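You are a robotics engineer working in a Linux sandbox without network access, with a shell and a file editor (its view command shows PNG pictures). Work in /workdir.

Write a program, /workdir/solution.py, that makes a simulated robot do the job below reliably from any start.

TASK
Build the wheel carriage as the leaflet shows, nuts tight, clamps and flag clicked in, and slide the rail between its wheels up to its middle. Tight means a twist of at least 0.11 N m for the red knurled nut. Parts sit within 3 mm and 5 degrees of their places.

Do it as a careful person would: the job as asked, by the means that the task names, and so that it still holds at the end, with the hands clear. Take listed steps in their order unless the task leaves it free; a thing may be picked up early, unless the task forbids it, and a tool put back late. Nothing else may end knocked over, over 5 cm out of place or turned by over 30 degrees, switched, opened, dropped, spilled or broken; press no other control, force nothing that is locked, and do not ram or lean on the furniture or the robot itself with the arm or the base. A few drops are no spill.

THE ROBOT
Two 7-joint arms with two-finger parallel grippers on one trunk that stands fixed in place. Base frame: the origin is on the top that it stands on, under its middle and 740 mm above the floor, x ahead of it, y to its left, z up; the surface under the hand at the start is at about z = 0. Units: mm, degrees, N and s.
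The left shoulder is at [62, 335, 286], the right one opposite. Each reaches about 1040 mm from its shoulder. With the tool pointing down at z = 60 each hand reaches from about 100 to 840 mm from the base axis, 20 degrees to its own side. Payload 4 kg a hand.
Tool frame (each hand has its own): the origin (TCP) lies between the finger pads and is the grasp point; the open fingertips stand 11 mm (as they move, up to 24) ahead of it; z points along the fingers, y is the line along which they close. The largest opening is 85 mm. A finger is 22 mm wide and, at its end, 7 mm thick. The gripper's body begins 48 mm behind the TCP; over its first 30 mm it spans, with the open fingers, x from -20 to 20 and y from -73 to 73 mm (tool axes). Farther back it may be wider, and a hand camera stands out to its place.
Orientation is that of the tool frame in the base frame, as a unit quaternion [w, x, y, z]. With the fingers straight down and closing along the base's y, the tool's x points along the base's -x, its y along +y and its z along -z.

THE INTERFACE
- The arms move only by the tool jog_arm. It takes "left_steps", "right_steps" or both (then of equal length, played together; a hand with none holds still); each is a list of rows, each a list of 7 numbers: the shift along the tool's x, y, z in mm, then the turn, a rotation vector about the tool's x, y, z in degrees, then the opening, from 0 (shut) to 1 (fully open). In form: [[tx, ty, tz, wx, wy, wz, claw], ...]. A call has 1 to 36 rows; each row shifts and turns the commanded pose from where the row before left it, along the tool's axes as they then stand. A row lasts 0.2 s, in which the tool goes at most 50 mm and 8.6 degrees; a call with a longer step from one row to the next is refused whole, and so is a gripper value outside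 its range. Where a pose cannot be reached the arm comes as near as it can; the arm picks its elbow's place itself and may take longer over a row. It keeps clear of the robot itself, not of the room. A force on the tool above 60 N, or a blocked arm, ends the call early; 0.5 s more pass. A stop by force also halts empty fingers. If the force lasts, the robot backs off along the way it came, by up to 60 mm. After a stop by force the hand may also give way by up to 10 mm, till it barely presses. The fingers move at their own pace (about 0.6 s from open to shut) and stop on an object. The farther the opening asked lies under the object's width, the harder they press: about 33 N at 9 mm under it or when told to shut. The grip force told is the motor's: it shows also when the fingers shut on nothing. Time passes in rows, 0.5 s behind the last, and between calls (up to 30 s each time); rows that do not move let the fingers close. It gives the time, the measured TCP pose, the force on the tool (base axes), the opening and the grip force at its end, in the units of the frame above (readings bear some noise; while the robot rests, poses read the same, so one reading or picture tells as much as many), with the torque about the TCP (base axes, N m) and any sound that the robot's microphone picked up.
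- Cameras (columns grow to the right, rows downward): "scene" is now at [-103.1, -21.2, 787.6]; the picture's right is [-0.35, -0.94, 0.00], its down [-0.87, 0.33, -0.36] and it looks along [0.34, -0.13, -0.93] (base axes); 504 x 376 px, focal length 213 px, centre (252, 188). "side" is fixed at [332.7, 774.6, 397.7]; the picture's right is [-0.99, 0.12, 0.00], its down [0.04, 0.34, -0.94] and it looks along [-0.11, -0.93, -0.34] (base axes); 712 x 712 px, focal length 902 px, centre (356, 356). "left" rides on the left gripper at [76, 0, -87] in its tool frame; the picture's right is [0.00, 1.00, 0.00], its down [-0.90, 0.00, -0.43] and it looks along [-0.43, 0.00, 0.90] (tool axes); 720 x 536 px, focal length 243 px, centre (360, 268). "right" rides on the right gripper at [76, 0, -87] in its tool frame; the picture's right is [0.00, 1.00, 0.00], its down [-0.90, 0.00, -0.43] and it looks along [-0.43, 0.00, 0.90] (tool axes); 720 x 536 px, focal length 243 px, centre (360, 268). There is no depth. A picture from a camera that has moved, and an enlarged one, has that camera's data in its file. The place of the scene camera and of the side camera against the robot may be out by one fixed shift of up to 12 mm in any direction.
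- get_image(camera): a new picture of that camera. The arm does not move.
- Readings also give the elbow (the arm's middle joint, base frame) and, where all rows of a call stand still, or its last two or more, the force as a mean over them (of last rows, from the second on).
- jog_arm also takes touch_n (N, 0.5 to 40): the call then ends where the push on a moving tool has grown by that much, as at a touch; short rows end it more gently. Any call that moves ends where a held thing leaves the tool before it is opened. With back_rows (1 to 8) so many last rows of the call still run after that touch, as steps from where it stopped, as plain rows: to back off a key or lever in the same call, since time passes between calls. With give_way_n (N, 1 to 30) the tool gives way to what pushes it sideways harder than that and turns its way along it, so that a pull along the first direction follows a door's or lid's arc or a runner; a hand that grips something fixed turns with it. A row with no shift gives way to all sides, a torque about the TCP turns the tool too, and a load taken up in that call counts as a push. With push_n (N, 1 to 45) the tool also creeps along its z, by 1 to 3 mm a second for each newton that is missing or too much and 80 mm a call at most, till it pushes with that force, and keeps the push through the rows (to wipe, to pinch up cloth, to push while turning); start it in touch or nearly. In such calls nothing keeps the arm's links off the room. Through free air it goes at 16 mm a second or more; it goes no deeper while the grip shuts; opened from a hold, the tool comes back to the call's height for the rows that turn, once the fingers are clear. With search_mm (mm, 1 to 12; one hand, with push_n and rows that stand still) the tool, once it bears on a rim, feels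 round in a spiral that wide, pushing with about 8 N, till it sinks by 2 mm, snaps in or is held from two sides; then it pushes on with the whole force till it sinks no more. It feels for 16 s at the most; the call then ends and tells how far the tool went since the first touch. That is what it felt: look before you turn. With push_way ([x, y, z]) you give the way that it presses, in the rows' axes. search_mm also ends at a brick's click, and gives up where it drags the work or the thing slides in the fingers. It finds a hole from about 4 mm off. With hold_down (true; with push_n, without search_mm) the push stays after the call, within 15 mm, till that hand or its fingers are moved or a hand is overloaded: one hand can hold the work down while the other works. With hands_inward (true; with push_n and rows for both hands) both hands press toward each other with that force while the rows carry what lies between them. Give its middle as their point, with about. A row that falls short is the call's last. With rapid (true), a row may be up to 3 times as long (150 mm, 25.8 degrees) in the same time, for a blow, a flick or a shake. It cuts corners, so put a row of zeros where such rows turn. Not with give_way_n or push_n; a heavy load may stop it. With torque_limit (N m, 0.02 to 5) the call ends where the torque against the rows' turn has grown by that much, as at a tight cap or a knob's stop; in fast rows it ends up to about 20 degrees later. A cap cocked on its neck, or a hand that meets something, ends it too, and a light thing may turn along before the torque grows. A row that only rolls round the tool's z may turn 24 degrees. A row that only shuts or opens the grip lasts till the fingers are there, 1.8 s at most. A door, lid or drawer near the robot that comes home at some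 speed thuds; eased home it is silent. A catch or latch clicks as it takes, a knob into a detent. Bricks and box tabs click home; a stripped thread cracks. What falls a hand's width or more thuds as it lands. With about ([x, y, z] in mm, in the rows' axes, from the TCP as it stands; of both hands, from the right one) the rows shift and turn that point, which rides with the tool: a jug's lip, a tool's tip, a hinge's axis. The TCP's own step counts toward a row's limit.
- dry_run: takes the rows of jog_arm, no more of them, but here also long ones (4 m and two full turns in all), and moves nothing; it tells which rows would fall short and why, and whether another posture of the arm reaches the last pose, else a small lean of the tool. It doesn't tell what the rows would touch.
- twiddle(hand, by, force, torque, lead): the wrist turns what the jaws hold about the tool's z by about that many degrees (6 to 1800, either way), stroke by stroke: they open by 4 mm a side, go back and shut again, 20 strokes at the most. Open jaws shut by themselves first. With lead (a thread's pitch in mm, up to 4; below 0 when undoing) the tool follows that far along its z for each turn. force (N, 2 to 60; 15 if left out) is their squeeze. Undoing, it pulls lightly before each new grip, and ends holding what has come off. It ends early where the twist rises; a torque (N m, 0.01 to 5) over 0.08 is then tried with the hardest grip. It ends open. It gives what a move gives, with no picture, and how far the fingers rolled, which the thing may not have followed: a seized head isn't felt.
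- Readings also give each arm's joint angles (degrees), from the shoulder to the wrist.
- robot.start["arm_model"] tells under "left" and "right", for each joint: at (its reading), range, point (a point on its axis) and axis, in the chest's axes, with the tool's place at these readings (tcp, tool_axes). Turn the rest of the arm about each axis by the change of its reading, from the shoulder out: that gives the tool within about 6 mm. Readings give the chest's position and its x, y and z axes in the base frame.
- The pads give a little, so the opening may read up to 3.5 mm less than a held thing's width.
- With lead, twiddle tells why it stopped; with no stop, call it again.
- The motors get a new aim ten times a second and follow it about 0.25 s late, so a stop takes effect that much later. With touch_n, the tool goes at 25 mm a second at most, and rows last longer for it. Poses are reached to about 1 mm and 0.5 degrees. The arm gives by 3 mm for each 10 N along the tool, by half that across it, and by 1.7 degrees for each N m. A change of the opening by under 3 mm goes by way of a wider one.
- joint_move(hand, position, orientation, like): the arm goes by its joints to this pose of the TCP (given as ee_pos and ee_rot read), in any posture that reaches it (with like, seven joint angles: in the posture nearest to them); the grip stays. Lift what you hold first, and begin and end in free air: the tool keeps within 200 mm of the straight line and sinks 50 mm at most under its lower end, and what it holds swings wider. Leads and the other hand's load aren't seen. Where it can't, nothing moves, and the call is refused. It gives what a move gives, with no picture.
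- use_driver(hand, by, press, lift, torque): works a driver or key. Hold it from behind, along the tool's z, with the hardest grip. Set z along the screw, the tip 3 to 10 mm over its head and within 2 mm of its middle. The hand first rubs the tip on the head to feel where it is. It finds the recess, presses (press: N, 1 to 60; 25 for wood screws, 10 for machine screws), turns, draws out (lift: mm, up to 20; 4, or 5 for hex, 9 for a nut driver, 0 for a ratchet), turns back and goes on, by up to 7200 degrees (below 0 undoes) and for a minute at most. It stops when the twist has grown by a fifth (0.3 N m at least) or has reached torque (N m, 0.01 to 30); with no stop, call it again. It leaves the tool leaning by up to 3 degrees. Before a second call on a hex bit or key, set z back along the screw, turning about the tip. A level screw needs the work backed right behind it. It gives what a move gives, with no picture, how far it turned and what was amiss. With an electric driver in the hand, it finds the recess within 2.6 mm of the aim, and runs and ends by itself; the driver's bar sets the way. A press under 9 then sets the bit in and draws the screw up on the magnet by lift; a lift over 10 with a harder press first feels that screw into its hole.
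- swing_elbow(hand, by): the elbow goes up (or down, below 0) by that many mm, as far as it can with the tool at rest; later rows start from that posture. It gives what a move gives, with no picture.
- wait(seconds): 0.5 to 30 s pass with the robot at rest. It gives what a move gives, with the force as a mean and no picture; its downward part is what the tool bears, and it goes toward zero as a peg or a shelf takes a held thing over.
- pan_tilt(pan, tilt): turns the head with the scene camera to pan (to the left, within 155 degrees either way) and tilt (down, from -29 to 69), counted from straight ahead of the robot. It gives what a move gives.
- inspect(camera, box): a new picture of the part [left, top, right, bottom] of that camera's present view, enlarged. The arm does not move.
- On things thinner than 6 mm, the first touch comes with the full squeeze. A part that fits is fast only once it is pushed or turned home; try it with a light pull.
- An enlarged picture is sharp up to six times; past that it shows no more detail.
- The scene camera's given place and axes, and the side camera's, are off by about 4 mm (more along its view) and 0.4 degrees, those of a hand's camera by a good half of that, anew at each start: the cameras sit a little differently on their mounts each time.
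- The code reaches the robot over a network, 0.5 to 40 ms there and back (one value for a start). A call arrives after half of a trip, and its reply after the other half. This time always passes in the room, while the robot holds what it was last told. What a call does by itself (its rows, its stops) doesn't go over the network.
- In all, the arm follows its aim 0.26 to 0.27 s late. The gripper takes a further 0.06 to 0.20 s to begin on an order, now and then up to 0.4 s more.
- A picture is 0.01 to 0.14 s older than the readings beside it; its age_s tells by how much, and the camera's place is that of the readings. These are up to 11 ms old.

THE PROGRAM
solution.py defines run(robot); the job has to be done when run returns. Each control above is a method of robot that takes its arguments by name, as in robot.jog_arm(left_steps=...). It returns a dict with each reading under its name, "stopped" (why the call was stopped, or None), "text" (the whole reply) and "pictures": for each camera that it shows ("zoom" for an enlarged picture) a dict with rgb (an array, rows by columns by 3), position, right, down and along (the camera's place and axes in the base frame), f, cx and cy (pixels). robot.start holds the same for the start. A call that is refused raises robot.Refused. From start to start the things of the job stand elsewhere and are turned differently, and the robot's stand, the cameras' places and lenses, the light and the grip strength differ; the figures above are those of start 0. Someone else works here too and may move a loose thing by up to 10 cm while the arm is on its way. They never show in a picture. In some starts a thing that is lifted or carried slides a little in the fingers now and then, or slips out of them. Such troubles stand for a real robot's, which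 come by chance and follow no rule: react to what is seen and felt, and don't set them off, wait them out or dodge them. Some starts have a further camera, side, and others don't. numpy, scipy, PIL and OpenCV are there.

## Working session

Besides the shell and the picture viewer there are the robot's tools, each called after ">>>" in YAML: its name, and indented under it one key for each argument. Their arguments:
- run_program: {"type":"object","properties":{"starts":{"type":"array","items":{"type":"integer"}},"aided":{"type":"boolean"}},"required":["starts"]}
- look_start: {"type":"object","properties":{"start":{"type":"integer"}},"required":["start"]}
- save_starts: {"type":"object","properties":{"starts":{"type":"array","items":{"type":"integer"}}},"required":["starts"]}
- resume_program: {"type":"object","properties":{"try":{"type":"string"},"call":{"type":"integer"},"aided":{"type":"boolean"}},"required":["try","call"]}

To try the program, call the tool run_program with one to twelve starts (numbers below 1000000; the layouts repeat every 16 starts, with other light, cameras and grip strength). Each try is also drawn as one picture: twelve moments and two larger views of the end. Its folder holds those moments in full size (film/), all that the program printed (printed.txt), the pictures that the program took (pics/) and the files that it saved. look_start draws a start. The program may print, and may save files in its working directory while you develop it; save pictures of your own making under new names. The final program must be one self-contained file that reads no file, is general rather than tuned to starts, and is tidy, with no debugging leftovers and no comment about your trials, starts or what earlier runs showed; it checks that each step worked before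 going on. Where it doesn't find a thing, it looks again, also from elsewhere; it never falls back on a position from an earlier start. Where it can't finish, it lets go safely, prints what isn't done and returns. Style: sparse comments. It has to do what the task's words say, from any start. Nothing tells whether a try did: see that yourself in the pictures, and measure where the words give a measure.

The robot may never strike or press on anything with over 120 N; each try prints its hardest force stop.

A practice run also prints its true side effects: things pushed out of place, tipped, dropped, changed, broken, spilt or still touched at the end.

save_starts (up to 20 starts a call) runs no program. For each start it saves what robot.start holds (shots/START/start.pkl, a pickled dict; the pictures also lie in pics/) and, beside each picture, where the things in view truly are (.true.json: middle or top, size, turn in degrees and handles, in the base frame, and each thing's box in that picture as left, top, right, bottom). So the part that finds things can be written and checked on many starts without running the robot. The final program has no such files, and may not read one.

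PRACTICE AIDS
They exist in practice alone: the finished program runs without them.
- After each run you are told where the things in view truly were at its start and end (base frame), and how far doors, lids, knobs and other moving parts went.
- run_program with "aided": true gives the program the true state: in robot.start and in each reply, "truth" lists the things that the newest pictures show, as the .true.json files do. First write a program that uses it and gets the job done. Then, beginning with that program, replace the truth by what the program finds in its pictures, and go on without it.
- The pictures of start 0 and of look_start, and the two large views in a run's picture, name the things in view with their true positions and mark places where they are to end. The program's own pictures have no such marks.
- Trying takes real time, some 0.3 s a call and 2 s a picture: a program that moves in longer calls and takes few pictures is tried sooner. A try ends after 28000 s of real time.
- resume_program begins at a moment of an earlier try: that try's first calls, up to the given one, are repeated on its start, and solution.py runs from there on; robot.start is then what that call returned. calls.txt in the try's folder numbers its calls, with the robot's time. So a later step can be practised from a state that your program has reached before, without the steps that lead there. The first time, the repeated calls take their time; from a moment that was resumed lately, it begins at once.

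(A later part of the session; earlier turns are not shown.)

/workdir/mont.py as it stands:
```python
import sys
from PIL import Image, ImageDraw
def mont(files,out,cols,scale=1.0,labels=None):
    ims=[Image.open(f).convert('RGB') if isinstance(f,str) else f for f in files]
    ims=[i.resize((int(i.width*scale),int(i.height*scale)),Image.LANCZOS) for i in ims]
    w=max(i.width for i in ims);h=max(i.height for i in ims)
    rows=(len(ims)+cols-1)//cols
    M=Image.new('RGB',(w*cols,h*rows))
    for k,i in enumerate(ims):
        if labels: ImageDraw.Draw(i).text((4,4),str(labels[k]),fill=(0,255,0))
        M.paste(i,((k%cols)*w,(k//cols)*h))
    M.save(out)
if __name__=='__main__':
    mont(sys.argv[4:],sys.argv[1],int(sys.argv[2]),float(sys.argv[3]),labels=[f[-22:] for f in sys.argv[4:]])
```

>>> run_program:
  starts: [212,213,214,215,216,217,218,219,220,221,222,223]
  aided: false

```text
start 212: the program ran to its end; ended at 1186 s after 521 calls; force stops 0; side effects: none; picture: runs/044_start212/film.png
truly, at the start (base frame, mm): round spacer middle [267.0, -327.0, 5.0], turned 108.0 degrees; guide wheel middle [402.0, -134.0, 5.0], turned -60.0 degrees; round spacer middle [170.0, -61.0, 5.0], turned -84.0 degrees; round spacer middle [271.0, -199.0, 5.0], turned 150.0 degrees; guide wheel middle [328.0, -137.0, 5.0], turned -24.0 degrees; round spacer middle [377.0, 37.0, 5.0], turned -128.0 degrees; guide wheel middle [241.0, -57.0, 5.0], turned -48.0 degrees; round spacer middle [309.0, -207.0, 5.0], turned -101.0 degrees; hex spacer middle [512.0, -210.0, 5.0], turned -136.0 degrees; top plate middle [592.0, -333.0, 18.0], turned -33.0 degrees; slotted rail middle [476.0, -112.0, 10.0], turned -43.0 degrees; red knurled nut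 middle [380.0, -448.0, 6.0], turned -177.0 degrees; red knurled nut middle [418.0, -466.0, 6.0], turned -22.0 degrees; red knurled nut middle [551.0, -437.0, 6.0], turned -56.0 degrees; belt clamp middle [637.0, -382.0, 16.0], turned -33.0 degrees; belt clamp middle [666.0, -402.0, 16.0], turned -33.0 degrees
truly, at the end (base frame, mm): round spacer middle [414.0, -249.0, 21.0], turned 162.0 degrees; guide wheel middle [399.0, -294.0, 31.0], turned -62.0 degrees; round spacer middle [414.0, -249.0, 41.0], turned -8.0 degrees; round spacer middle [399.0, -294.0, 41.0], turned 147.0 degrees; guide wheel middle [445.0, -280.0, 31.0], turned 0.0 degrees; round spacer middle [445.0, -280.0, 41.0], turned -101.0 degrees; guide wheel middle [414.0, -249.0, 31.0], turned 30.0 degrees; round spacer middle [445.0, -280.0, 21.0], turned 2.0 degrees; hex spacer middle [399.0, -294.0, 21.0], turned -167.0 degrees; top plate middle [414.0, -279.0, 49.0], turned -45.0 degrees; slotted rail middle [414.0, -279.0, 30.0], turned -46.0 degrees; red knurled nut middle [400.0, -294.0, 59.0], turned -178.0 degrees; red knurled nut middle [445.0, -280.0, 59.0], turned -22.0 degrees; red knurled nut middle [413.0, -249.0, 59.0], turned -54.0 degrees; belt clamp middle [425.0, -309.0, 56.0], turned -44.0 degrees; belt clamp middle [384.0, -268.0, 56.0], turned -44.0 degrees

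start 213: the program ran to its end; ended at 1318 s after 593 calls; force stops 0; side effects: none; picture: runs/044_start213/film.png
truly, at the start (base frame, mm): round spacer middle [249.0, -119.0, 5.0], turned 30.0 degrees; guide wheel middle [191.0, 176.0, 5.0], turned -64.0 degrees; round spacer middle [233.0, -158.0, 5.0], turned 78.0 degrees; round spacer middle [115.0, -74.0, 5.0], turned 162.0 degrees; guide wheel middle [256.0, 113.0, 5.0], turned -74.0 degrees; round spacer middle [88.0, 63.0, 5.0], turned -20.0 degrees; guide wheel middle [293.0, 179.0, 5.0], turned -37.0 degrees; round spacer middle [312.0, 90.0, 5.0], turned 87.0 degrees; hex spacer middle [125.0, 24.0, 5.0], turned -48.0 degrees; top plate middle [337.0, -178.0, 18.0], turned -99.0 degrees; slotted rail middle [359.0, 62.0, 10.0], turned -81.0 degrees; red knurled nut middle [68.0, -33.0, 6.0], turned -106.0 degrees; red knurled nut middle [103.0, -129.0, 6.0], turned -90.0 degrees; red knurled nut middle [172.0, -89.0, 6.0], turned -80.0 degrees; belt clamp middle [311.0, -239.0, 16.0], turned -99.0 degrees; belt clamp middle [306.0, -274.0, 16.0], turned -99.0 degrees
truly, at the end (base frame, mm): round spacer middle [266.0, 32.0, 21.0], turned 26.0 degrees; guide wheel middle [267.0, -12.0, 31.0], turned -68.0 degrees; round spacer middle [267.0, 32.0, 41.0], turned 70.0 degrees; round spacer middle [224.0, 10.0, 41.0], turned -166.0 degrees; guide wheel middle [224.0, 10.0, 31.0], turned -41.0 degrees; round spacer middle [267.0, -12.0, 41.0], turned -23.0 degrees; guide wheel middle [267.0, 32.0, 31.0], turned -74.0 degrees; round spacer middle [266.0, -12.0, 21.0], turned -4.0 degrees; hex spacer middle [224.0, 10.0, 21.0], turned -19.0 degrees; top plate middle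 [245.0, 9.0, 49.0], turned -90.0 degrees; slotted rail middle [246.0, 9.0, 30.0], turned 91.0 degrees; red knurled nut middle [266.0, -12.0, 59.0], turned -101.0 degrees; red knurled nut middle [266.0, 32.0, 59.0], turned -87.0 degrees; red knurled nut middle [225.0, 10.0, 59.0], turned -74.0 degrees; belt clamp middle [231.0, -20.0, 56.0], turned -90.0 degrees; belt clamp middle [231.0, 38.0, 56.0], turned -90.0 degrees

start 214: the program ran to its end; ended at 1345 s after 604 calls; force stops 0; side effects: none; picture: runs/044_start214/film.png
truly, at the start (base frame, mm): round spacer middle [265.0, -49.0, 5.0], turned 110.0 degrees; guide wheel middle [319.0, -151.0, 5.0], turned -171.0 degrees; round spacer middle [519.0, -218.0, 5.0], turned 11.0 degrees; round spacer middle [107.0, -94.0, 5.0], turned -51.0 degrees; guide wheel middle [254.0, -137.0, 5.0], turned 147.0 degrees; round spacer middle [90.0, -172.0, 5.0], turned -26.0 degrees; guide wheel middle [231.0, -91.0, 5.0], turned -45.0 degrees; round spacer middle [432.0, -254.0, 5.0], turned 153.0 degrees; hex spacer middle [252.0, -234.0, 5.0], turned -166.0 degrees; top plate middle [496.0, -410.0, 18.0], turned -29.0 degrees; slotted rail middle [415.0, -145.0, 10.0], turned -50.0 degrees; red knurled nut middle [228.0, -445.0, 6.0], turned 39.0 degrees; red knurled nut middle [374.0, -393.0, 6.0], turned -75.0 degrees; red knurled nut middle [312.0, -438.0, 6.0], turned -83.0 degrees; belt clamp middle [545.0, -456.0, 16.0], turned -29.0 degrees; belt clamp middle [576.0, -473.0, 16.0], turned -29.0 degrees
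truly, at the end (base frame, mm): round spacer middle [328.0, -294.0, 41.0], turned -177.0 degrees; guide wheel middle [328.0, -294.0, 31.0], turned -94.0 degrees; round spacer middle [342.0, -248.0, 21.0], turned 5.0 degrees; round spacer middle [342.0, -248.0, 41.0], turned 177.0 degrees; guide wheel middle [374.0, -279.0, 31.0], turned 52.0 degrees; round spacer middle [374.0, -279.0, 41.0], turned -120.0 degrees; guide wheel middle [343.0, -248.0, 31.0], turned 179.0 degrees; round spacer middle [373.0, -279.0, 21.0], turned 97.0 degrees; hex spacer middle [328.0, -293.0, 21.0], turned -143.0 degrees; top plate middle [343.0, -278.0, 49.0], turned -45.0 degrees; slotted rail middle [342.0, -277.0, 30.0], turned 136.0 degrees; red knurled nut middle [342.0, -248.0, 59.0], turned 42.0 degrees; red knurled nut middle [328.0, -294.0, 59.0], turned -73.0 degrees; red knurled nut middle [373.0, -280.0, 59.0], turned -82.0 degrees; belt clamp middle [353.0, -309.0, 56.0], turned -45.0 degrees; belt clamp middle [312.0, -268.0, 56.0], turned -45.0 degrees

start 215: the program ran to its end; ended at 1263 s after 557 calls; force stops 0; side effects: none; picture: runs/044_start215/film.png
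truly, at the start (base frame, mm): round spacer middle [457.0, -346.0, 5.0], turned 21.0 degrees; guide wheel middle [251.0, -242.0, 5.0], turned -44.0 degrees; round spacer middle [274.0, -332.0, 5.0], turned 163.0 degrees; round spacer middle [422.0, -160.0, 5.0], turned 37.0 degrees; guide wheel middle [281.0, -87.0, 5.0], turned -74.0 degrees; round spacer middle [319.0, -151.0, 5.0], turned -112.0 degrees; guide wheel middle [204.0, -62.0, 5.0], turned -32.0 degrees; round spacer middle [361.0, -10.0, 5.0], turned -157.0 degrees; hex spacer middle [298.0, -307.0, 5.0], turned -59.0 degrees; top plate middle [535.0, -286.0, 18.0], turned -61.0 degrees; slotted rail middle [489.0, -106.0, 10.0], turned -41.0 degrees; red knurled nut middle [383.0, -411.0, 6.0], turned -67.0 degrees; red knurled nut middle [352.0, -371.0, 6.0], turned -13.0 degrees; red knurled nut middle [462.0, -510.0, 6.0], turned -49.0 degrees; belt clamp middle [553.0, -351.0, 16.0], turned -61.0 degrees; belt clamp middle [569.0, -381.0, 16.0], turned -61.0 degrees
truly, at the end (base frame, mm): round spacer middle [364.0, -259.0, 41.0], turned 68.0 degrees; guide wheel middle [364.0, -259.0, 31.0], turned -21.0 degrees; round spacer middle [410.0, -245.0, 41.0], turned 17.0 degrees; round spacer middle [410.0, -244.0, 21.0], turned -168.0 degrees; guide wheel middle [410.0, -244.0, 31.0], turned 147.0 degrees; round spacer middle [378.0, -214.0, 21.0], turned -144.0 degrees; guide wheel middle [379.0, -213.0, 31.0], turned -126.0 degrees; round spacer middle [378.0, -214.0, 41.0], turned 144.0 degrees; hex spacer middle [364.0, -259.0, 21.0], turned -67.0 degrees; top plate middle [379.0, -244.0, 49.0], turned -45.0 degrees; slotted rail middle [379.0, -244.0, 30.0], turned -45.0 degrees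; red knurled nut middle [409.0, -245.0, 59.0], turned -37.0 degrees; red knurled nut middle [364.0, -259.0, 59.0], turned -12.0 degrees; red knurled nut middle [378.0, -214.0, 59.0], turned -49.0 degrees; belt clamp middle [390.0, -275.0, 56.0], turned -45.0 degrees; belt clamp middle [349.0, -234.0, 56.0], turned -45.0 degrees

start 216: the program ran to its end; ended at 1202 s after 523 calls; force stops 0; side effects: none; picture: runs/044_start216/film.png
truly, at the start (base frame, mm): round spacer middle [390.0, 188.0, 5.0], turned -100.0 degrees; guide wheel middle [218.0, 168.0, 5.0], turned 149.0 degrees; round spacer middle [352.0, 8.0, 5.0], turned -62.0 degrees; round spacer middle [311.0, 215.0, 5.0], turned -20.0 degrees; guide wheel middle [323.0, 172.0, 5.0], turned -57.0 degrees; round spacer middle [154.0, 140.0, 5.0], turned 67.0 degrees; guide wheel middle [373.0, 248.0, 5.0], turned -60.0 degrees; round spacer middle [444.0, 274.0, 5.0], turned 169.0 degrees; hex spacer middle [382.0, 57.0, 5.0], turned 11.0 degrees; top plate middle [277.0, -187.0, 18.0], turned -88.0 degrees; slotted rail middle [434.0, 62.0, 10.0], turned -93.0 degrees; red knurled nut middle [216.0, -98.0, 6.0], turned -83.0 degrees; red knurled nut middle [161.0, -26.0, 6.0], turned -61.0 degrees; red knurled nut middle [185.0, -137.0, 6.0], turned -80.0 degrees; belt clamp middle [263.0, -253.0, 16.0], turned -88.0 degrees; belt clamp middle [264.0, -287.0, 16.0], turned -88.0 degrees
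truly, at the end (base frame, mm): round spacer middle [267.0, -12.0, 41.0], turned -121.0 degrees; guide wheel middle [224.0, 10.0, 31.0], turned 156.0 degrees; round spacer middle [267.0, -12.0, 21.0], turned -78.0 degrees; round spacer middle [224.0, 11.0, 41.0], turned -14.0 degrees; guide wheel middle [267.0, -12.0, 31.0], turned -78.0 degrees; round spacer middle [266.0, 33.0, 21.0], turned 51.0 degrees; guide wheel middle [267.0, 32.0, 31.0], turned -67.0 degrees; round spacer middle [267.0, 32.0, 41.0], turned 164.0 degrees; hex spacer middle [224.0, 10.0, 21.0], turned 35.0 degrees; top plate middle [246.0, 10.0, 49.0], turned -89.0 degrees; slotted rail middle [245.0, 11.0, 30.0], turned 90.0 degrees; red knurled nut middle [266.0, -12.0, 59.0], turned -82.0 degrees; red knurled nut middle [225.0, 10.0, 59.0], turned -55.0 degrees; red knurled nut middle [266.0, 32.0, 59.0], turned -59.0 degrees; belt clamp middle [232.0, -19.0, 56.0], turned -89.0 degrees; belt clamp middle [231.0, 39.0, 56.0], turned -90.0 degrees

start 217: the program ran to its end; ended at 1437 s after 673 calls; force stops 0; side effects: none; picture: runs/044_start217/film.png
truly, at the start (base frame, mm): round spacer middle [184.0, -514.0, 5.0], turned 58.0 degrees; guide wheel middle [221.0, -158.0, 5.0], turned -20.0 degrees; round spacer middle [288.0, -493.0, 5.0], turned -112.0 degrees; round spacer middle [320.0, -200.0, 5.0], turned 80.0 degrees; guide wheel middle [160.0, -132.0, 5.0], turned -33.0 degrees; round spacer middle [328.0, -414.0, 5.0], turned -153.0 degrees; guide wheel middle [186.0, -36.0, 5.0], turned -17.0 degrees; round spacer middle [213.0, -334.0, 5.0], turned 110.0 degrees; hex spacer middle [267.0, 17.0, 5.0], turned 129.0 degrees; top plate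 middle [472.0, -306.0, 18.0], turned -70.0 degrees; slotted rail middle [352.0, -142.0, 10.0], turned -46.0 degrees; red knurled nut middle [362.0, -382.0, 6.0], turned -155.0 degrees; red knurled nut middle [188.0, -458.0, 6.0], turned -37.0 degrees; red knurled nut middle [407.0, -477.0, 6.0], turned -12.0 degrees; belt clamp middle [480.0, -373.0, 16.0], turned -70.0 degrees; belt clamp middle [492.0, -406.0, 16.0], turned -70.0 degrees
truly, at the end (base frame, mm): round spacer middle [272.0, -248.0, 41.0], turned 56.0 degrees; guide wheel middle [257.0, -294.0, 31.0], turned -177.0 degrees; round spacer middle [303.0, -279.0, 41.0], turned -113.0 degrees; round spacer middle [272.0, -248.0, 21.0], turned 63.0 degrees; guide wheel middle [303.0, -279.0, 31.0], turned -26.0 degrees; round spacer middle [257.0, -294.0, 41.0], turned 26.0 degrees; guide wheel middle [272.0, -248.0, 31.0], turned -35.0 degrees; round spacer middle [303.0, -279.0, 21.0], turned 71.0 degrees; hex spacer middle [258.0, -293.0, 21.0], turned 138.0 degrees; top plate middle [272.0, -279.0, 49.0], turned -45.0 degrees; slotted rail middle [273.0, -279.0, 30.0], turned 136.0 degrees; red knurled nut middle [258.0, -294.0, 59.0], turned -107.0 degrees; red knurled nut middle [303.0, -280.0, 59.0], turned -35.0 degrees; red knurled nut middle [272.0, -248.0, 59.0], turned -8.0 degrees; belt clamp middle [282.0, -309.0, 56.0], turned -46.0 degrees; belt clamp middle [242.0, -268.0, 56.0], turned 135.0 degrees

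start 218: the program ran to its end; ended at 1305 s after 581 calls; force stops 0; side effects: none; picture: runs/044_start218/film.png
truly, at the start (base frame, mm): round spacer middle [198.0, -154.0, 5.0], turned -8.0 degrees; guide wheel middle [183.0, -85.0, 5.0], turned -80.0 degrees; round spacer middle [353.0, -103.0, 5.0], turned 144.0 degrees; round spacer middle [168.0, -283.0, 5.0], turned -165.0 degrees; guide wheel middle [261.0, -57.0, 5.0], turned -63.0 degrees; round spacer middle [420.0, -156.0, 5.0], turned -56.0 degrees; guide wheel middle [176.0, -17.0, 5.0], turned -82.0 degrees; round spacer middle [271.0, 92.0, 5.0], turned 28.0 degrees; hex spacer middle [220.0, 23.0, 5.0], turned 144.0 degrees; top plate middle [500.0, -222.0, 18.0], turned -52.0 degrees; slotted rail middle [408.0, -55.0, 10.0], turned -39.0 degrees; red knurled nut middle [379.0, -275.0, 6.0], turned -71.0 degrees; red knurled nut middle [443.0, -318.0, 6.0], turned -24.0 degrees; red knurled nut middle [475.0, -382.0, 6.0], turned -10.0 degrees; belt clamp middle [527.0, -283.0, 16.0], turned -52.0 degrees; belt clamp middle [549.0, -310.0, 16.0], turned -52.0 degrees
truly, at the end (base frame, mm): round spacer middle [308.0, -143.0, 21.0], turned -4.0 degrees; guide wheel middle [339.0, -174.0, 31.0], turned -62.0 degrees; round spacer middle [339.0, -174.0, 21.0], turned 129.0 degrees; round spacer middle [339.0, -174.0, 41.0], turned -164.0 degrees; guide wheel middle [293.0, -188.0, 31.0], turned -121.0 degrees; round spacer middle [293.0, -188.0, 41.0], turned -110.0 degrees; guide wheel middle [308.0, -142.0, 31.0], turned -96.0 degrees; round spacer middle [308.0, -143.0, 41.0], turned 29.0 degrees; hex spacer middle [293.0, -187.0, 21.0], turned 135.0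 degrees; top plate middle [308.0, -173.0, 49.0], turned -46.0 degrees; slotted rail middle [309.0, -173.0, 30.0], turned -46.0 degrees; red knurled nut middle [293.0, -188.0, 59.0], turned -71.0 degrees; red knurled nut middle [338.0, -174.0, 59.0], turned -22.0 degrees; red knurled nut middle [307.0, -143.0, 59.0], turned -10.0 degrees; belt clamp middle [318.0, -204.0, 56.0], turned -45.0 degrees; belt clamp middle [278.0, -162.0, 56.0], turned -46.0 degrees

start 219: the program ran to its end; ended at 1266 s after 568 calls; force stops 0; side effects: none; picture: runs/044_start219/film.png
truly, at the start (base frame, mm): round spacer middle [254.0, -108.0, 5.0], turned -107.0 degrees; guide wheel middle [268.0, 113.0, 5.0], turned 113.0 degrees; round spacer middle [277.0, 163.0, 5.0], turned -10.0 degrees; round spacer middle [276.0, 308.0, 5.0], turned -95.0 degrees; guide wheel middle [353.0, 181.0, 5.0], turned -117.0 degrees; round spacer middle [205.0, 116.0, 5.0], turned 49.0 degrees; guide wheel middle [322.0, 234.0, 5.0], turned -90.0 degrees; round spacer middle [436.0, 188.0, 5.0], turned -179.0 degrees; hex spacer middle [105.0, 35.0, 5.0], turned -6.0 degrees; top plate middle [356.0, -164.0, 18.0], turned -96.0 degrees; slotted rail middle [427.0, 43.0, 10.0], turned -87.0 degrees; red knurled nut middle [127.0, -78.0, 6.0], turned -93.0 degrees; red knurled nut middle [197.0, -95.0, 6.0], turned 15.0 degrees; red knurled nut middle [149.0, -221.0, 6.0], turned 20.0 degrees; belt clamp middle [334.0, -227.0, 16.0], turned -96.0 degrees; belt clamp middle [287.0, -253.0, 7.0], turned 77.0 degrees
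truly, at the end (base frame, mm): round spacer middle [267.0, 32.0, 21.0], turned 142.0 degrees; guide wheel middle [224.0, 11.0, 31.0], turned 129.0 degrees; round spacer middle [224.0, 10.0, 41.0], turned 6.0 degrees; round spacer middle [267.0, 32.0, 41.0], turned 138.0 degrees; guide wheel middle [267.0, -12.0, 31.0], turned 96.0 degrees; round spacer middle [266.0, -12.0, 21.0], turned -26.0 degrees; guide wheel middle [267.0, 32.0, 31.0], turned 142.0 degrees; round spacer middle [267.0, -12.0, 41.0], turned 37.0 degrees; hex spacer middle [225.0, 10.0, 21.0], turned -27.0 degrees; top plate middle [246.0, 11.0, 49.0], turned -89.0 degrees; slotted rail middle [246.0, 9.0, 30.0], turned 90.0 degrees; red knurled nut middle [266.0, -12.0, 59.0], turned -86.0 degrees; red knurled nut middle [225.0, 10.0, 59.0], turned 19.0 degrees; red knurled nut middle [266.0, 32.0, 59.0], turned 28.0 degrees; belt clamp middle [232.0, -19.0, 56.0], turned -90.0 degrees; belt clamp middle [231.0, 39.0, 56.0], turned 91.0 degrees

start 220: the program ran to its end; ended at 1343 s after 592 calls; force stops 0; side effects: none; picture: runs/044_start220/film.png
truly, at the start (base frame, mm): round spacer middle [444.0, -392.0, 5.0], turned 106.0 degrees; guide wheel middle [162.0, -175.0, 5.0], turned -6.0 degrees; round spacer middle [321.0, -147.0, 5.0], turned 161.0 degrees; round spacer middle [357.0, -167.0, 5.0], turned -99.0 degrees; guide wheel middle [129.0, -68.0, 5.0], turned -138.0 degrees; round spacer middle [336.0, -14.0, 5.0], turned -169.0 degrees; guide wheel middle [208.0, -87.0, 5.0], turned -71.0 degrees; round spacer middle [165.0, -104.0, 5.0], turned 23.0 degrees; top plate middle [472.0, -252.0, 18.0], turned -36.0 degrees; slotted rail middle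 [284.0, -40.0, 10.0], turned -39.0 degrees; red knurled nut middle [256.0, -380.0, 6.0], turned -43.0 degrees; red knurled nut middle [333.0, -291.0, 6.0], turned -51.0 degrees; red knurled nut middle [285.0, -361.0, 6.0], turned -45.0 degrees; belt clamp middle [515.0, -303.0, 16.0], turned -36.0 degrees; belt clamp middle [581.0, -345.0, 10.0], turned 37.0 degrees; sensor flag middle [550.0, -284.0, 21.0], turned -36.0 degrees
truly, at the end (base frame, mm): round spacer middle [272.0, -178.0, 41.0], turned 121.0 degrees; guide wheel middle [258.0, -224.0, 31.0], turned -91.0 degrees; round spacer middle [303.0, -209.0, 21.0], turned 175.0 degrees; round spacer middle [272.0, -178.0, 21.0], turned -81.0 degrees; guide wheel middle [272.0, -178.0, 31.0], turned -137.0 degrees; round spacer middle [303.0, -209.0, 41.0], turned -168.0 degrees; guide wheel middle [303.0, -209.0, 31.0], turned -71.0 degrees; round spacer middle [258.0, -223.0, 41.0], turned -26.0 degrees; top plate middle [273.0, -209.0, 49.0], turned -44.0 degrees; slotted rail middle [273.0, -208.0, 30.0], turned -46.0 degrees; red knurled nut middle [272.0, -178.0, 59.0], turned -39.0 degrees; red knurled nut middle [258.0, -223.0, 59.0], turned -43.0 degrees; red knurled nut middle [303.0, -209.0, 59.0], turned -45.0 degrees; belt clamp middle [284.0, -239.0, 56.0], turned -45.0 degrees; belt clamp middle [242.0, -198.0, 56.0], turned 135.0 degrees; sensor flag middle [286.0, -195.0, 61.0], turned -44.0 degrees

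start 221: the program ran to its end; ended at 1349 s after 576 calls; force stops 0; side effects: none; picture: runs/044_start221/film.png
truly, at the start (base frame, mm): round spacer middle [185.0, 275.0, 5.0], turned 139.0 degrees; guide wheel middle [302.0, -53.0, 5.0], turned 81.0 degrees; round spacer middle [115.0, -158.0, 5.0], turned 81.0 degrees; round spacer middle [80.0, 208.0, 5.0], turned -112.0 degrees; guide wheel middle [189.0, 146.0, 5.0], turned -116.0 degrees; round spacer middle [348.0, -61.0, 5.0], turned 14.0 degrees; guide wheel middle [329.0, 220.0, 5.0], turned -72.0 degrees; round spacer middle [262.0, -128.0, 5.0], turned 66.0 degrees; hex spacer middle [245.0, 99.0, 5.0], turned 151.0 degrees; top plate middle [219.0, -227.0, 18.0], turned -99.0 degrees; slotted rail middle [331.0, 83.0, 10.0], turned -93.0 degrees; red knurled nut middle [47.0, -181.0, 6.0], turned 144.0 degrees; red knurled nut middle [103.0, -92.0, 6.0], turned -64.0 degrees; red knurled nut middle [91.0, -192.0, 6.0], turned -108.0 degrees; belt clamp middle [192.0, -289.0, 16.0], turned -99.0 degrees; belt clamp middle [187.0, -324.0, 16.0], turned -99.0 degrees
truly, at the end (base frame, mm): round spacer middle [217.0, -18.0, 41.0], turned 144.0 degrees; guide wheel middle [174.0, -40.0, 31.0], turned 78.0 degrees; round spacer middle [216.0, -18.0, 21.0], turned -42.0 degrees; round spacer middle [217.0, -62.0, 41.0], turned -114.0 degrees; guide wheel middle [217.0, -62.0, 31.0], turned -114.0 degrees; round spacer middle [174.0, -40.0, 41.0], turned 11.0 degrees; guide wheel middle [217.0, -18.0, 31.0], turned -67.0 degrees; round spacer middle [217.0, -62.0, 21.0], turned -114.0 degrees; hex spacer middle [174.0, -41.0, 21.0], turned 149.0 degrees; top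 plate middle [196.0, -40.0, 49.0], turned -91.0 degrees; slotted rail middle [196.0, -39.0, 30.0], turned 89.0 degrees; red knurled nut middle [216.0, -18.0, 59.0], turned 152.0 degrees; red knurled nut middle [174.0, -40.0, 59.0], turned -65.0 degrees; red knurled nut middle [216.0, -62.0, 59.0], turned -107.0 degrees; belt clamp middle [181.0, -69.0, 56.0], turned -91.0 degrees; belt clamp middle [182.0, -11.0, 56.0], turned -89.0 degrees

start 222: the program ran to its end; ended at 1405 s after 636 calls; force stops 0; side effects: none; picture: runs/044_start222/film.png
truly, at the start (base frame, mm): round spacer middle [281.0, -52.0, 5.0], turned -170.0 degrees; guide wheel middle [254.0, 66.0, 5.0], turned -87.0 degrees; round spacer middle [204.0, 67.0, 5.0], turned 26.0 degrees; round spacer middle [272.0, -125.0, 5.0], turned 19.0 degrees; guide wheel middle [223.0, 141.0, 5.0], turned 25.0 degrees; round spacer middle [110.0, -105.0, 5.0], turned 77.0 degrees; guide wheel middle [284.0, 168.0, 5.0], turned -56.0 degrees; round spacer middle [148.0, 92.0, 5.0], turned 178.0 degrees; hex spacer middle [63.0, -78.0, 5.0], turned -85.0 degrees; top plate middle [286.0, -208.0, 18.0], turned -119.0 degrees; slotted rail middle [360.0, 30.0, 10.0], turned -90.0 degrees; red knurled nut middle [160.0, -141.0, 6.0], turned -81.0 degrees; red knurled nut middle [147.0, -194.0, 6.0], turned -54.0 degrees; red knurled nut middle [94.0, -142.0, 6.0], turned -98.0 degrees; belt clamp middle [241.0, -257.0, 16.0], turned -119.0 degrees; belt clamp middle [207.0, -284.0, 15.0], turned -31.0 degrees
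truly, at the end (base frame, mm): round spacer middle [217.0, -62.0, 21.0], turned 177.0 degrees; guide wheel middle [174.0, -40.0, 31.0], turned -92.0 degrees; round spacer middle [174.0, -40.0, 41.0], turned 21.0 degrees; round spacer middle [217.0, -62.0, 41.0], turned 35.0 degrees; guide wheel middle [217.0, -62.0, 31.0], turned 42.0 degrees; round spacer middle [217.0, -18.0, 21.0], turned 76.0 degrees; guide wheel middle [217.0, -18.0, 31.0], turned -77.0 degrees; round spacer middle [217.0, -18.0, 41.0], turned -173.0 degrees; hex spacer middle [174.0, -40.0, 21.0], turned -90.0 degrees; top plate middle [195.0, -41.0, 49.0], turned -90.0 degrees; slotted rail middle [195.0, -38.0, 30.0], turned -90.0 degrees; red knurled nut middle [175.0, -40.0, 59.0], turned -81.0 degrees; red knurled nut middle [216.0, -18.0, 59.0], turned -48.0 degrees; red knurled nut middle [216.0, -62.0, 59.0], turned -80.0 degrees; belt clamp middle [181.0, -69.0, 56.0], turned -90.0 degrees; belt clamp middle [181.0, -11.0, 56.0], turned 90.0 degrees
Stopped: the rail's end cannot be reached. Not done: slide the rail in up to its middle.

start 223: the program ran to its end; ended at 1233 s after 537 calls; force stops 0; side effects: none; picture: runs/044_start223/film.png
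truly, at the start (base frame, mm): round spacer middle [375.0, -1.0, 5.0], turned -12.0 degrees; guide wheel middle [420.0, 297.0, 5.0], turned 32.0 degrees; round spacer middle [375.0, 333.0, 5.0], turned -62.0 degrees; round spacer middle [367.0, 283.0, 5.0], turned -127.0 degrees; guide wheel middle [461.0, 192.0, 5.0], turned -111.0 degrees; round spacer middle [587.0, 277.0, 5.0], turned -10.0 degrees; guide wheel middle [537.0, 265.0, 5.0], turned -170.0 degrees; round spacer middle [583.0, 376.0, 5.0], turned -41.0 degrees; hex spacer middle [243.0, 305.0, 5.0], turned 155.0 degrees; top plate middle [259.0, 54.0, 18.0], turned -156.0 degrees; slotted rail middle [487.0, 125.0, 10.0], turned -122.0 degrees; red knurled nut middle [165.0, 195.0, 6.0], turned -152.0 degrees; red knurled nut middle [216.0, 154.0, 6.0], turned -154.0 degrees; red knurled nut middle [122.0, 124.0, 6.0], turned -128.0 degrees; belt clamp middle [193.0, 42.0, 16.0], turned -156.0 degrees; belt clamp middle [161.0, 28.0, 16.0], turned -156.0 degrees
truly, at the end (base frame, mm): round spacer middle [307.0, 203.0, 41.0], turned -2.0 degrees; guide wheel middle [307.0, 203.0, 31.0], turned 43.0 degrees; round spacer middle [353.0, 188.0, 21.0], turned -62.0 degrees; round spacer middle [322.0, 157.0, 21.0], turned -127.0 degrees; guide wheel middle [322.0, 157.0, 31.0], turned -109.0 degrees; round spacer middle [322.0, 157.0, 41.0], turned -10.0 degrees; guide wheel middle [353.0, 188.0, 31.0], turned 166.0 degrees; round spacer middle [353.0, 188.0, 41.0], turned -62.0 degrees; hex spacer middle [307.0, 203.0, 21.0], turned 172.0 degrees; top plate middle [322.0, 188.0, 49.0], turned -135.0 degrees; slotted rail middle [322.0, 187.0, 30.0], turned -135.0 degrees; red knurled nut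 middle [322.0, 157.0, 59.0], turned -148.0 degrees; red knurled nut middle [308.0, 202.0, 59.0], turned -151.0 degrees; red knurled nut middle [353.0, 188.0, 59.0], turned -123.0 degrees; belt clamp middle [292.0, 178.0, 56.0], turned -135.0 degrees; belt clamp middle [333.0, 219.0, 56.0], turned -134.0 degrees
```

```bash
cd /workdir && cmp solution.py final_043.py; tail -110 runs/044_start222/calls.txt | tr '\n' ';'; echo; python - <<'E'
import glob,json,numpy as np
from mont import mont
from PIL import Image
def load(s): return sorted(glob.glob(f'runs/044_start{s}/pics/*.png'),key=lambda p:int(p.split('/')[-1].split('_')[0]))
fs=load(222)[-24:]
mont([Image.open(f).convert('RGB').resize((260,260),Image.LANCZOS) for f in fs],'seq044_222.png',6,1.0,[f.split('/')[-1] for f in fs])
E
cat dev/resume.py dev/mkres.py | head -120
```

```text
527 1210.3 s jog_arm;528 1212.0 s jog_arm;529 1212.0 s dry_run;530 1215.4 s jog_arm;531 1215.4 s dry_run;532 1215.4 s get_image;533 1217.8 s jog_arm;534 1218.7 s jog_arm;535 1219.4 s jog_arm;536 1223.4 s jog_arm;537 1227.9 s jog_arm;538 1231.8 s jog_arm;539 1233.0 s jog_arm;540 1233.7 s jog_arm;541 1234.9 s jog_arm;542 1236.0 s jog_arm;543 1237.2 s jog_arm;544 1237.2 s dry_run;545 1241.3 s jog_arm;546 1241.4 s inspect;547 1241.4 s dry_run;548 1247.2 s jog_arm;549 1247.2 s inspect;550 1248.5 s jog_arm;551 1249.4 s jog_arm;552 1250.5 s jog_arm;553 1251.5 s jog_arm;554 1251.5 s dry_run;555 1257.5 s jog_arm;556 1257.5 s inspect;557 1257.5 s dry_run;558 1263.3 s jog_arm;559 1263.3 s inspect;560 1264.0 s dry_run;561 1269.7 s jog_arm;562 1269.7 s inspect;563 1269.8 s dry_run;564 1275.5 s jog_arm;565 1275.5 s inspect;566 1276.8 s jog_arm;567 1277.8 s jog_arm;568 1278.9 s jog_arm;569 1279.8 s jog_arm;570 1279.9 s dry_run;571 1285.8 s jog_arm;572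 1285.8 s inspect;573 1285.9 s dry_run;574 1291.6 s jog_arm;575 1291.7 s inspect;576 1292.4 s dry_run;577 1298.1 s jog_arm;578 1298.1 s inspect;579 1298.2 s dry_run;580 1304.1 s jog_arm;581 1304.1 s inspect;582 1305.5 s jog_arm;583 1306.4 s jog_arm;584 1307.9 s jog_arm;585 1308.8 s jog_arm;586 1308.9 s dry_run;587 1314.8 s jog_arm;588 1314.8 s inspect;589 1314.9 s dry_run;590 1320.8 s jog_arm;591 1320.8 s inspect;592 1321.6 s dry_run;593 1327.3 s jog_arm;594 1327.3 s inspect;595 1327.4 s dry_run;596 1333.3 s jog_arm;597 1333.3 s inspect;598 1334.7 s jog_arm;599 1335.6 s jog_arm;600 1336.7 s jog_arm;601 1337.7 s jog_arm;602 1337.7 s dry_run;603 1343.7 s jog_arm;604 1343.7 s inspect;605 1343.7 s dry_run;606 1349.7 s jog_arm;607 1349.7 s inspect;608 1350.4 s dry_run;609 1356.1 s jog_arm;610 1356.2 s inspect;611 1356.2 s dry_run;612 1362.0 s jog_arm;613 1362.0 s inspect;614 1363.3 s jog_arm;615 1364.2 s jog_arm;616 1365.2 s jog_arm;617 1366.1 s jog_arm;618 1366.2 s dry_run;619 1372.1 s jog_arm;620 1372.1 s inspect;621 1372.2 s dry_run;622 1378.1 s jog_arm;623 1378.1 s inspect;624 1378.8 s dry_run;625 1384.6 s jog_arm;626 1384.6 s inspect;627 1384.7 s dry_run;628 1390.4 s jog_arm;629 1390.4 s inspect;630 1391.5 s jog_arm;631 1392.5 s jog_arm;632 1392.5 s dry_run;633 1400.2 s jog_arm;634 1401.0 s jog_arm;635 1401.7 s jog_arm;636 1405.4 s joint_move;

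import base64 as _b64, zlib as _zl, io as _io
_binit, _bsteps = Builder.__init__, Builder.steps
def _restore(self, robot):
    _binit(self, robot)
    class U(_pk.Unpickler):
        def persistent_load(self, p):
            return robot if p[0] == 'robot' else globals()[p[1]] if p[0] == 'cls' else next(k for k in KINDS if k.name == p[1])
    fresh = [a.__dict__ for a in self.arms]
    _N['step'], d = U(_io.BytesIO(_zl.decompress(_b64.b64decode("eJzdXHlcE1fXZgct1g2wrRaxWkVE3KiKInMVKUgQEdy1SIBIEkISssjiQsAVjIoSpat7Ky5VP7VaFZ1prUur1qXWfcFd5FV8q3VXvsnceydkmIRg8bO/b/7gMs8999xznjn3zJk7AzqnRdOG2TGHwG2KwVfvrFIkKjQGsb3AbqZhqN5JqEpTGz6jOxyTZGqD3rG/Ks1Ad3TMNdDSYnuxAy2jliSLDPRISYpYYzCepsgNkVX0oXdOUySLZEZRvYOQ7vOSa9OUWQHjkxQqUUCaVqaRCFUqYZZB7z5eJUpSyNUalTZJYyiitTGSBr2rPBmKFBkEdjMMofaJhlmGWIOvwF7gOsMgbq53TtZkKUXGIQ4TehvyZ8NeR719sCE6Opoxg/khsNMYEvNDe//oPaNiaO+PqdMrlf0anm4BJnlsCL+SHQSuZNO/2I8DrenuH71dqSOH6SNqCJhgPE4JKQM9nPZRKE8RGcTNxJ5Ga8QtWFsEDjMN4tb5oUqGyzIRhVrAtLrxFGoBb7+dHWx9Evn7wWcUamv0Q7uUColcw2uXI7SrBE4TDccv01BffkEfDRKQXYMB4+9DDYXssethPP6IA4zcF1oo31GK7BwDeZmppRi5ttkQv6+AeM/JUL6NBuIlGqj/lxyK6fdKh3rXaGD7Uw6UzxoD/XESZkrUNrjDPe4TY5L7Xh4y9wDxdFnKljvqSgL3PLtbQQW13Ul6e0kHP5hXRAwBzYV7/6gkS52beRD7rxLztOktG5WVE9/6h7aquPodefRx3LVvv7pJLqlcvV/Q6wqxfs55sZ3iIjFko0E0O+kasTt2cZt52nJWf2fjsJ5+JGw/ILA9jDsuahm9RHgdok9a6R0Su1WP3Mm8keuKZmI0OmqSlDzqHGcw7LyHyWUuzt4cGMzuA2AQN9AoFLLxwkxegxwxwxHIA1LYfXhXvzU9SOwhPsceIo9xP3uOxxvn1Oqdk8QiNV+EOgmc4IQ6rJB7UWEE7uDgJjn+fpMcE3GX0gF/v0mOIcdNLVZoZckilRV2IZvRMNSXaCg8AaPAPUmYJlIJx4tUKgWfEheopGvsyV5lO/c4UX/4fzn9YLPlxOdVTVWbZPZANiJl8Iep08i1Ua1cyfk/EK01FyaP91tEwnWRKBHyXjVkWdTBdWMDJu8hNylPj7LvtoTY5LDkSfmjdOSaUpKk0aroyy5opXdOFMmTxBZU0RE5IdAUkWIfvnh0T/iuZ0jCD2dDyu+tgK67JdGpWiLkTZCmyzwprbfw6OqbhHDpwzapX9xkL9vcz8+dadMwHYggTmYjOdx/d4jnoFNNpJSly2f98nIus5NYkWbdzMkeKz5JWXeTeFLgkX5skcmMkhmDrrV3SAcIJ7Ec7u+68eifjT3ryUwXpVCVKko2zNa7quVCpZL+NV/vqlCK5BJ5ikHQTu+k4l9VOCC2xizYtPL5KJDt2NxVnZxLRRV/rFv0OBPdNVQipSyLvjvT2jUKRnu0Wu+kVKitU1P48KXfkRP7iOLvJBPenV1JJsWMKlwaubP0XU/Jw4QnowDGp0M58q9tHT7r05csnZ7b9fijxFwKyQcjPBi5TPZeOK1wnX0WsIka5wxJskZsCAf9zxqX/5d6F6nxHmgpydJ292bW6adx8JbVowNqHeF8ZaPQvGUwYbiMRLe+crj0HIWSNKustDwxN2dwt/1EbOSLg/emVZJjngdMH/Tq7z34Eix9nrTDiPeAcmTowc7ZjzK7EPjSgB3MObnm987MuKj/SblfVVVJ4ktmGyvJCm0ib5qFHPhAn34lLLVMtk4UO4tdzKs8cUO9k0w0gVbtLrAXNzLCjS0zzRRXI0MBXWGtVE4JB8YSy2PDA5IprkL6A6YI+/EeXAzLRsGia7GQCUtxu39beSXuVIfCCuDCigmuLUPgPfiahr1+zN1DlgLPE+Sw/4EQ3k0eqSBOCRGeDtt1k2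Hb432kTw0Lqgs6OK59NLJYw+JQHuHHkqEn3V+jpiK9V9+OCKi6RrQrriqc+vw2m8Kijy8Y9yr0KrFhW2LO2X4XyW5f+L236OQNwnj7p8ZeJ+wHT280ZONtgikYmheSAVVtXj7S3iaYitvjOvn9s3Fp+179TDivXNjHfvB1ou35p1OlpbdRBRFJvFjz3xODE2MIXFlgexhPgvijD5gXSuIwy7kR3rY5ROl6Q6KibCmNntHmaopGYUPZc9TPGm7NEa047t9eFInH1F4LMfMt14DqtZBYaLn8ufHc/97m3S+I9Q1jv1Vufk6kn/9x538INyD2XDjJpd0JQvCy7ElZ+QXS61bWX8VTj0M7xJbt8Hl5d2LS7fmkS9LAV4Oa3iXbpW7c66PYDWNFIWgsVvKPzaALGbvitJBNosshpa+WQbsnWbsi5zPvPXGcepOQXZQGOe013fi3XzvmMrRROkiHOHkOyeH+HYc3tL7gXz+FgTjPmoXx6/JSV+TeJPzLV3dWkiYLDqZH9Yl1TgcIJ7Ec7s+MdAh+0rWeLMzPFxfki+eEgx5bmPUl1lu+eMP+OP0s9YASTNGGpO5qlQa+Et3Z/PgVrFLERVMM4kXRavFiay5H72t+yruogpj2btjVGcFl5MbITaG/fqUg2jUL6kK1VgKM5z8e/lWXogrS69zX9qv7DCW7Nj3kdamjjAoVQPmTf0J875HdfSrpm++c7E+WNKwaDWxy+Rva2ZvMAhAvsXxvhEPQinl/EGo/gQ/AXwyF+TuqO5wSDEFTRzLPbuJvrZGw/iOvefe/qSDG3VmrC/ArIzuppqUMkiUQ+c4tAxe1V4Ini56s6kTjz1w6Kf/+poL0b7Tq4OagOFIflvzRbncZFbd/xw+zXJOI8IveU1I87Xb3aTBz5DOahCEPo7f8ccBGEtZbrj1eLSwsc1q2jbDUwtpDRJdaKrrU2qp31qi08lTj7pPYWe8cp6Afok17T3pXiXyiSFVLqVrX0K1vOVjFi0XM1pjAT++iEiZLtPQTWKDxCUxFF7D0A7+TcTuMxw0HyFsTrlpGqSs9SE77zzPOB92oBtg54iGRgKtEsOfAhdDpn4Iq5ghi+x2Yn31AJOrH+BxP++avvv9PMFefJfwl1EsJOHrQOcWdF42noL4XwbXhyD4K2Uth3AWdR6B+jPseA/Om5jnvxvpqwzk8sDjSC/A8HDsBtNN9Nxc3Pw8D/PyHAX7+wwA/z5Zxfv7ZeSnuvNh/c54t4/z8hwF+/sMAP8+WcX7+wwA//6ydHP7D4JOuo0yRYeUpmRGlRlJmrS6MQlsF9OKtfTAwa8FwgJ+kpAH2dnZs2pJ2p8/+7RlLGkQbKRgp7WNs/KR9jY2TNJjXcmtJShrKO4QnP+HrZzpi/soqoboMQOsjkO23Z35+AnA/xn/9sWHbZn63OHFrGYfrI5Di6kHnFHdeNJ6C+h4H14ZjPcheCuPO6Dwa9WO8uGHEl3PH2+O4rRXn8MDiSC/A83DsBNBO191c3OyUGg54+adxXv5pnJdnKzgv/6Z5Ke682H8znq3gvPzTOC//NM7LsxWcl38a5+XfZKc5/xRME9JI3nVilmF0wymz1u5TJj1Jh9oyFJi1CQlvJjlxb+Z1TE6sZ5blTMnJCyYnO5icnG1KTniHrw+wkpzc8FM+NIYayg5CRsIWxFO14JQZbtJjCUftWH79NXHKDOfqp3FbI4tKxq4i0wYCWyPL7jPz2X2SXjeyju006M4/uMdGjMvVsEcL+h0jnoT+0GFfUDfKzuyoGVlInsTnR5G+WTfezx49cAzFlefqYyNrcKQ9DK1mMLQav6H73rBV0Ve+X/UhwOOul8eEDls1Fgw8oj/mFeOB8m4bUFpx6gO/KWNBzPbEfqu2PSSJEUlhkZ27gL80JW38mo1Fcm2Rg+ixUTfGIl5wsmPpoq3dKYD0vDtn5KU/744GQ3u03ersEUTheQd6dLzxZ95o4LkmLrOTpC81+9bEp3fOXQtu5bWxdN1Yy3gM0gPz40cU1qNH8/aD81J4XljntcN2UthOSziHBwrzEIJ4c0LzYt4wz9DOB6WYZ69OwkHNPePYwLjitbWg/4VsMCsibee4tXEsDyOLF9llnMgGQctSf+w9YDiF+f/26SCH7duzwTjPiR3iFSNZnsUXLmf5F1nGpxboFk/7ejTLvz+p/e9yeTboenWqYXzgWHberDZ+D67EZYPlVQXOa34dy/JcufwdSYtIyzjWg/nHenLQvJj/Tmhejp2UBftZnMMDhXmYjXjD/GPeMM+Yf8yzDdnpWM6+vJO/oOwEYqne/vFZI3uF25KdmCgPRJsnIBYws0ZNfTP3Pe7OSF2L8izKqphZdvoZZSffN5ud4BHNMSwLNBQnFz8dEYOitAfAOGyHUXe69DruHt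ufg49GegbaiMdTFRw9zw8NDpx2MoF/Xp2QaqA+S25s/Ci4NvwZ0gNXRyCFcXs0bzmcl4OzdtaKc3hgcXfEmzNnXthGIztddnNxu+pHYQE//zTOmZeDc3iuFefwT+O8/GN5Ls9WcF7+aZyXfxbn8GwF5/DA4rz8s/Ic/mnc1topQQxV4U2DQq3ttZMHHgqtiNDXd3ZC72Yoc9Qkh75fAdxxlvRZkjNlp3iUnQJhdnJ/Q9kJvqAfx36Ag8frw34bNjsCfZv2SsXiKcy3asPBN/Ijdy4eSWdxsw954mvHf2fw/jX0uPXxoNp+FFBj3kDmzYdPDTst4e7V9YRMZPHf0Lxd4quu3JNnsPjh6nZeqh3HPHD1FFTnrdq8lnjmxcu0gJd/Gufln8Z5ebaC8/JP47z80zgvz1ZwXv5pnJd/Gufl2QrOyz+N8/JP45Z4tiE7wa8HwuC3ad6T0KWLtGXPgBk6LRl6ESyDQ32y/q+zE3qjzOmvKWf9eIvZCb8Sx+Px6mDw/hNZHEdF0oLunh+pMljc7NX6ldpxvDq4evDq4M6LVwHXTku4e3U99moWx6vj+HI776bHTZ8UHK5up7B2HPPA1VNQnbdq81rimRevlp3MeKi2Ks14q5aFzHi2gvPyXy07cefl5dkKzst/texkxlu1LGTGsxWcl/9q2Yk7ryWe65CdGFdDZejS1Sk7we/LJ8GhbHYS6RtM0KrkEuN3rvDFcR2zVWqbliLX6TeIgEMBdy9uvEXO9HKJunG6sFRDjRg/q7OGWtV65efk4OvE6hbpCYPTrxIel1/6dJtURgpOOnv0bDGRihj3/YqQCWeI97JL5Js6niIu3ZnofSetgthsaLSvb4Mkys7qUT1bhdmbbXHa9P5Fl4qoHG3bFueuw5fOevScCUbsGnv4ReVwat56/d7J1GhqT8S5UVvuZYG587MbhO9JAxhPLOyTO8xOBdpLB/rPWBfPLrm599+V3wjJAx/3nnk2L0HCeqmbryiI9iwA65foKOpQb3B9+c1Tgr9EoN2tl+OKTunALHBh76VbWhav8Bx39cCeLFDUPsEjKCUNeE0e0SpMkg5ityz1bu09E0TOLdz23pIRFMZtCLVffLQOa3RyaFqZnAofsV8YkpBoS6gx1mvnQCtXZ0JrOmpe90b4xcGoDad23CRiWwZcGzTrJrtVmd+49J2iExoK4cTnSA73u52LkixZlWchdF7nRnjB2Sy0GtoSWmBp3UKreMHMAT/tXwY2f9Z5+4zKBaz1Pdb8NK987Qxq7cbZn29r8iUbQnPW+rwc3rSA8ug6bXnhmWIWz1txcXDUmKUg4mL3Des6GFg9vPqVxYBXP43z6qdxXv00bkNoMSqXz6GYoZXYtEG2hBZjvd9ywFh5BlnZ+3M2i7loxBJ5ihp/+zLMeFbt2xenVIk82SAVO9BVhbtaptBoRMk+KqFEZpSx/qWUKKzw3qHS22SHn7v5FEddZ6MwXlsSCqh0gHACy+H+88q4pD0f4J0O0wF3BCrrFIV6ZzXzyUs4cdcj7vbfP883fo8vSzZE691EmcI0idz4nTuzwpIdqq8wo7/IaZVCK0/2USuFSSJV7U7jybnmeMWUPVA/5T4Bm+Ruk0WPgs751XDakj5rTkvTacNpj0e8cqM9lqros2ipmv5p3dMGGoXSRykTakS1u6nsEb+va3k5kXtcdok4cJU1Lz+2nf/6yVMAwkksh/sz2vd8+F6mwqKb95lr3Bnw9/O4KW6id1EnCWVClaGINi3UrbMgwXNtgTOgfYg1VPN9tlXfGyaKZBqfJJkwTVm78yUPi7/KuFZOXIxs6JtCTi+NH6N1anv0KjFnxZTi5s9yAT7PO9zm4vR5+mAkTzYZ+vGtr9y0FNcZ13EePdp/twBtHbaz3flwojznlwQas/UaSxdC3Lp/q5G946Ef7MI07AHpOS11AOEElsP9MVvlX6vt1BYvrnW/eP27u/qFb11i+B21SK5WqHwmyIQptV9Iw8HN+hRQQZ5Y2rWny/4y1pFXdAz+1C8XIJzActX6SXDQtCtTH452SjlYF0cbq+g8nCrXqmR0K9dqXj8z3e8ylvSvUABLTpx7HniyardpC6c+nD2xvi6ZSbrZlqi1ZM+891vuuryP+/25Se67krJorxmmraj68O/707Pr4l/GP/HPyc6Omn5okkX/nldVXU7LzqxP/+55DLxdF/9W2+LfNxdmV0wPPEx+9knGzFU9K9nF1nRp+6kZqycBhBNYDvf3i/wwavnsevXvWkb7Ol2/fxSf30SfHr3mvOXKwCc26trXfUxbvfXg390DR2smGxFdGomY0sglQyinyzyTkxLon8AenuaZnerfSdFKkkU+GWKRiKkKBeasCBzNbj0CB3THFYsyq1VVAvOlgKRw5AjstX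pHqSTl3/93lG4TJJnwT19fZ08Al0t5qHzCysMPp+U7bsilEE6kc8qqFYsjui8DsfXiAvPgFg68IMY8voVjCeYpznRmy67mMMA0uv62PcwNaBTxTpPYPNDlN/sPqV6mqFeuvXoGzJkM0hZURT/ZLGbxQ79mfej4LAtMjXu8atdBU2FZ+XVR5/QGuaD3upcHlv9sqrn49XsBfv1egF+/F+DX72XLwxyjMjsDDh2AE9dAWx7mGOsXTkNWoj0e6tPX3SewGm7zdBbDbVV9h5ug8T+OsxAA20Db4qy0hWim9+4cUFVwflmfb01xs7XRwKO/bZkMbjTYWTIrJJXFR8y9djwoeBKo/Kkw/HGkST6+2Cl/bthUML3N2dZ/njGVhPz6AwC//gDArz8A8OsPsCXOGJWlmXDoKPx6w6Y4uzSne+h871xk5QQ4VCd4I3G2OM9inA3ovCAZ5EaxpHLjhx+vKWeKM/d/HGceALbv2RZnuxtcP3RymA5c+S2+45nfTfkseMmj4408dOC3tS53HihN+PyN29opt9Nxc/m7d1PdTc9SEXsj3HNa6ei0XDV4iNSE8+v3Bfz6fQG/fl/Ar9/XljhjVPaaAofewanQpjhjrDfkAsPwRidvXcFRH/lG4mzDtP/PcVZlv7Ln3F65oEff5q4ZLUzvMqcu/iF4/yMdaNVy14GFO0xx0yDmgynKPTowNGbsfxoMN8kX7HLN6FWlA2Lllk73Nptwfv2+gF+/L+DX7wv49dsUZ82WBT4rezEVDu2OH0htijPG+ow8aGUQzqJvJs68LcfZMua+ib90rBk//HhNubcYZ9rvX7z/dypd9xxMGNPka9P97mH/xj4BnXJBmxK3lv4hJjznuTrhzF86MOJiCbHybLUtkxThmKU9ckHaS7ucWdXqPH79voBfvy/g1+8L+PXbFGevHt2iNoly4NDtdbpvMtavywMDYpr2HDU5DQ2NZDfbnRO1EpkGPRpYepqssOVpEn60XEasjRp1O3tbRY3QWQdxFJplbL/C+Cr1Jv4ssGZowbYr4O83yZmeJjFWv7sd812KfppSeIzwICPCL96+R5rP3xN4QpwoRHK4Rwb9s2D/v8c/fH1eMBvel7n+oc8fLxPm15GOvbfv3y1b/DvSN2fCkmU3CdSSXAsOof7DqMV4hk3xif9U5e3597u5/TXi87C5/6x/yTZdv7fv33qUV+Dnr2U14vOVeXyy/iW+ff9sWn8orxALYf6oEZ8LzfMP65/Upvgc8I/9E+mdNAols4sknWN8z9U61A3KhaNXW+boAGuoSN8Y/8O08fg/BAykJzD+t0vpU/j+S5g8PkUlVDNT6p3USqHcEA46MF/eTNC7Ml2iZBryhZr1LmqFVpUksrojV4KCA/6lhukmlL83P2gAXXIjnCzhBBHZ8Lh/mZ+lP6Wq6z9gkynUGuOuplQh0zCve2caAv4XKEMKFg==")))).load()
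    _N['call'] = 224
    self.__dict__.update(d)
    for a, f in zip(self.arms, fresh):
        a.__dict__ = {**f, **a.__dict__}; a.note(robot.start); a.lose_aim()
Builder.__init__ = _restore
Builder.steps = lambda self: _bsteps(self)[_N['step']:10]
"""mkres.py RUN CALL [laststep]: writes dev/resume.py, which restores the builder's state at that call."""
import sys, base64, zlib, glob
run=glob.glob('/workdir/runs/*'+sys.argv[1])[0]
b=base64.b64encode(zlib.compress(open(f'{run}/state{sys.argv[2]}.pkl','rb').read())).decode()
last=sys.argv[3] if len(sys.argv)>3 else 'None'
open('/workdir/dev/resume.py','w').write(f'''
import base64 as _b64, zlib as _zl, io as _io
_binit, _bsteps = Builder.__init__, Builder.steps
def _restore(self, robot):
    _binit(self, robot)
    class U(_pk.Unpickler):
        def persistent_load(self, p):
            return robot if p[0] == 'robot' else globals()[p[1]] if p[0] == 'cls' else next(k for k in KINDS if k.name == p[1])
    fresh = [a.__dict__ for a in self.arms]
    _N['step'], d = U(_io.BytesIO(_zl.decompress(_b64.b64decode("{b}")))).load()
    _N['call'] = {sys.argv[2]}
    self.__dict__.update(d)
    for a, f in zip(self.arms, fresh):
        a.__dict__ = {{**f, **a.__dict__}}; a.note(robot.start)
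Builder.__init__ = _restore
Builder.steps = lambda self: _bsteps(self)[_N['step']:{last}]
''')
```

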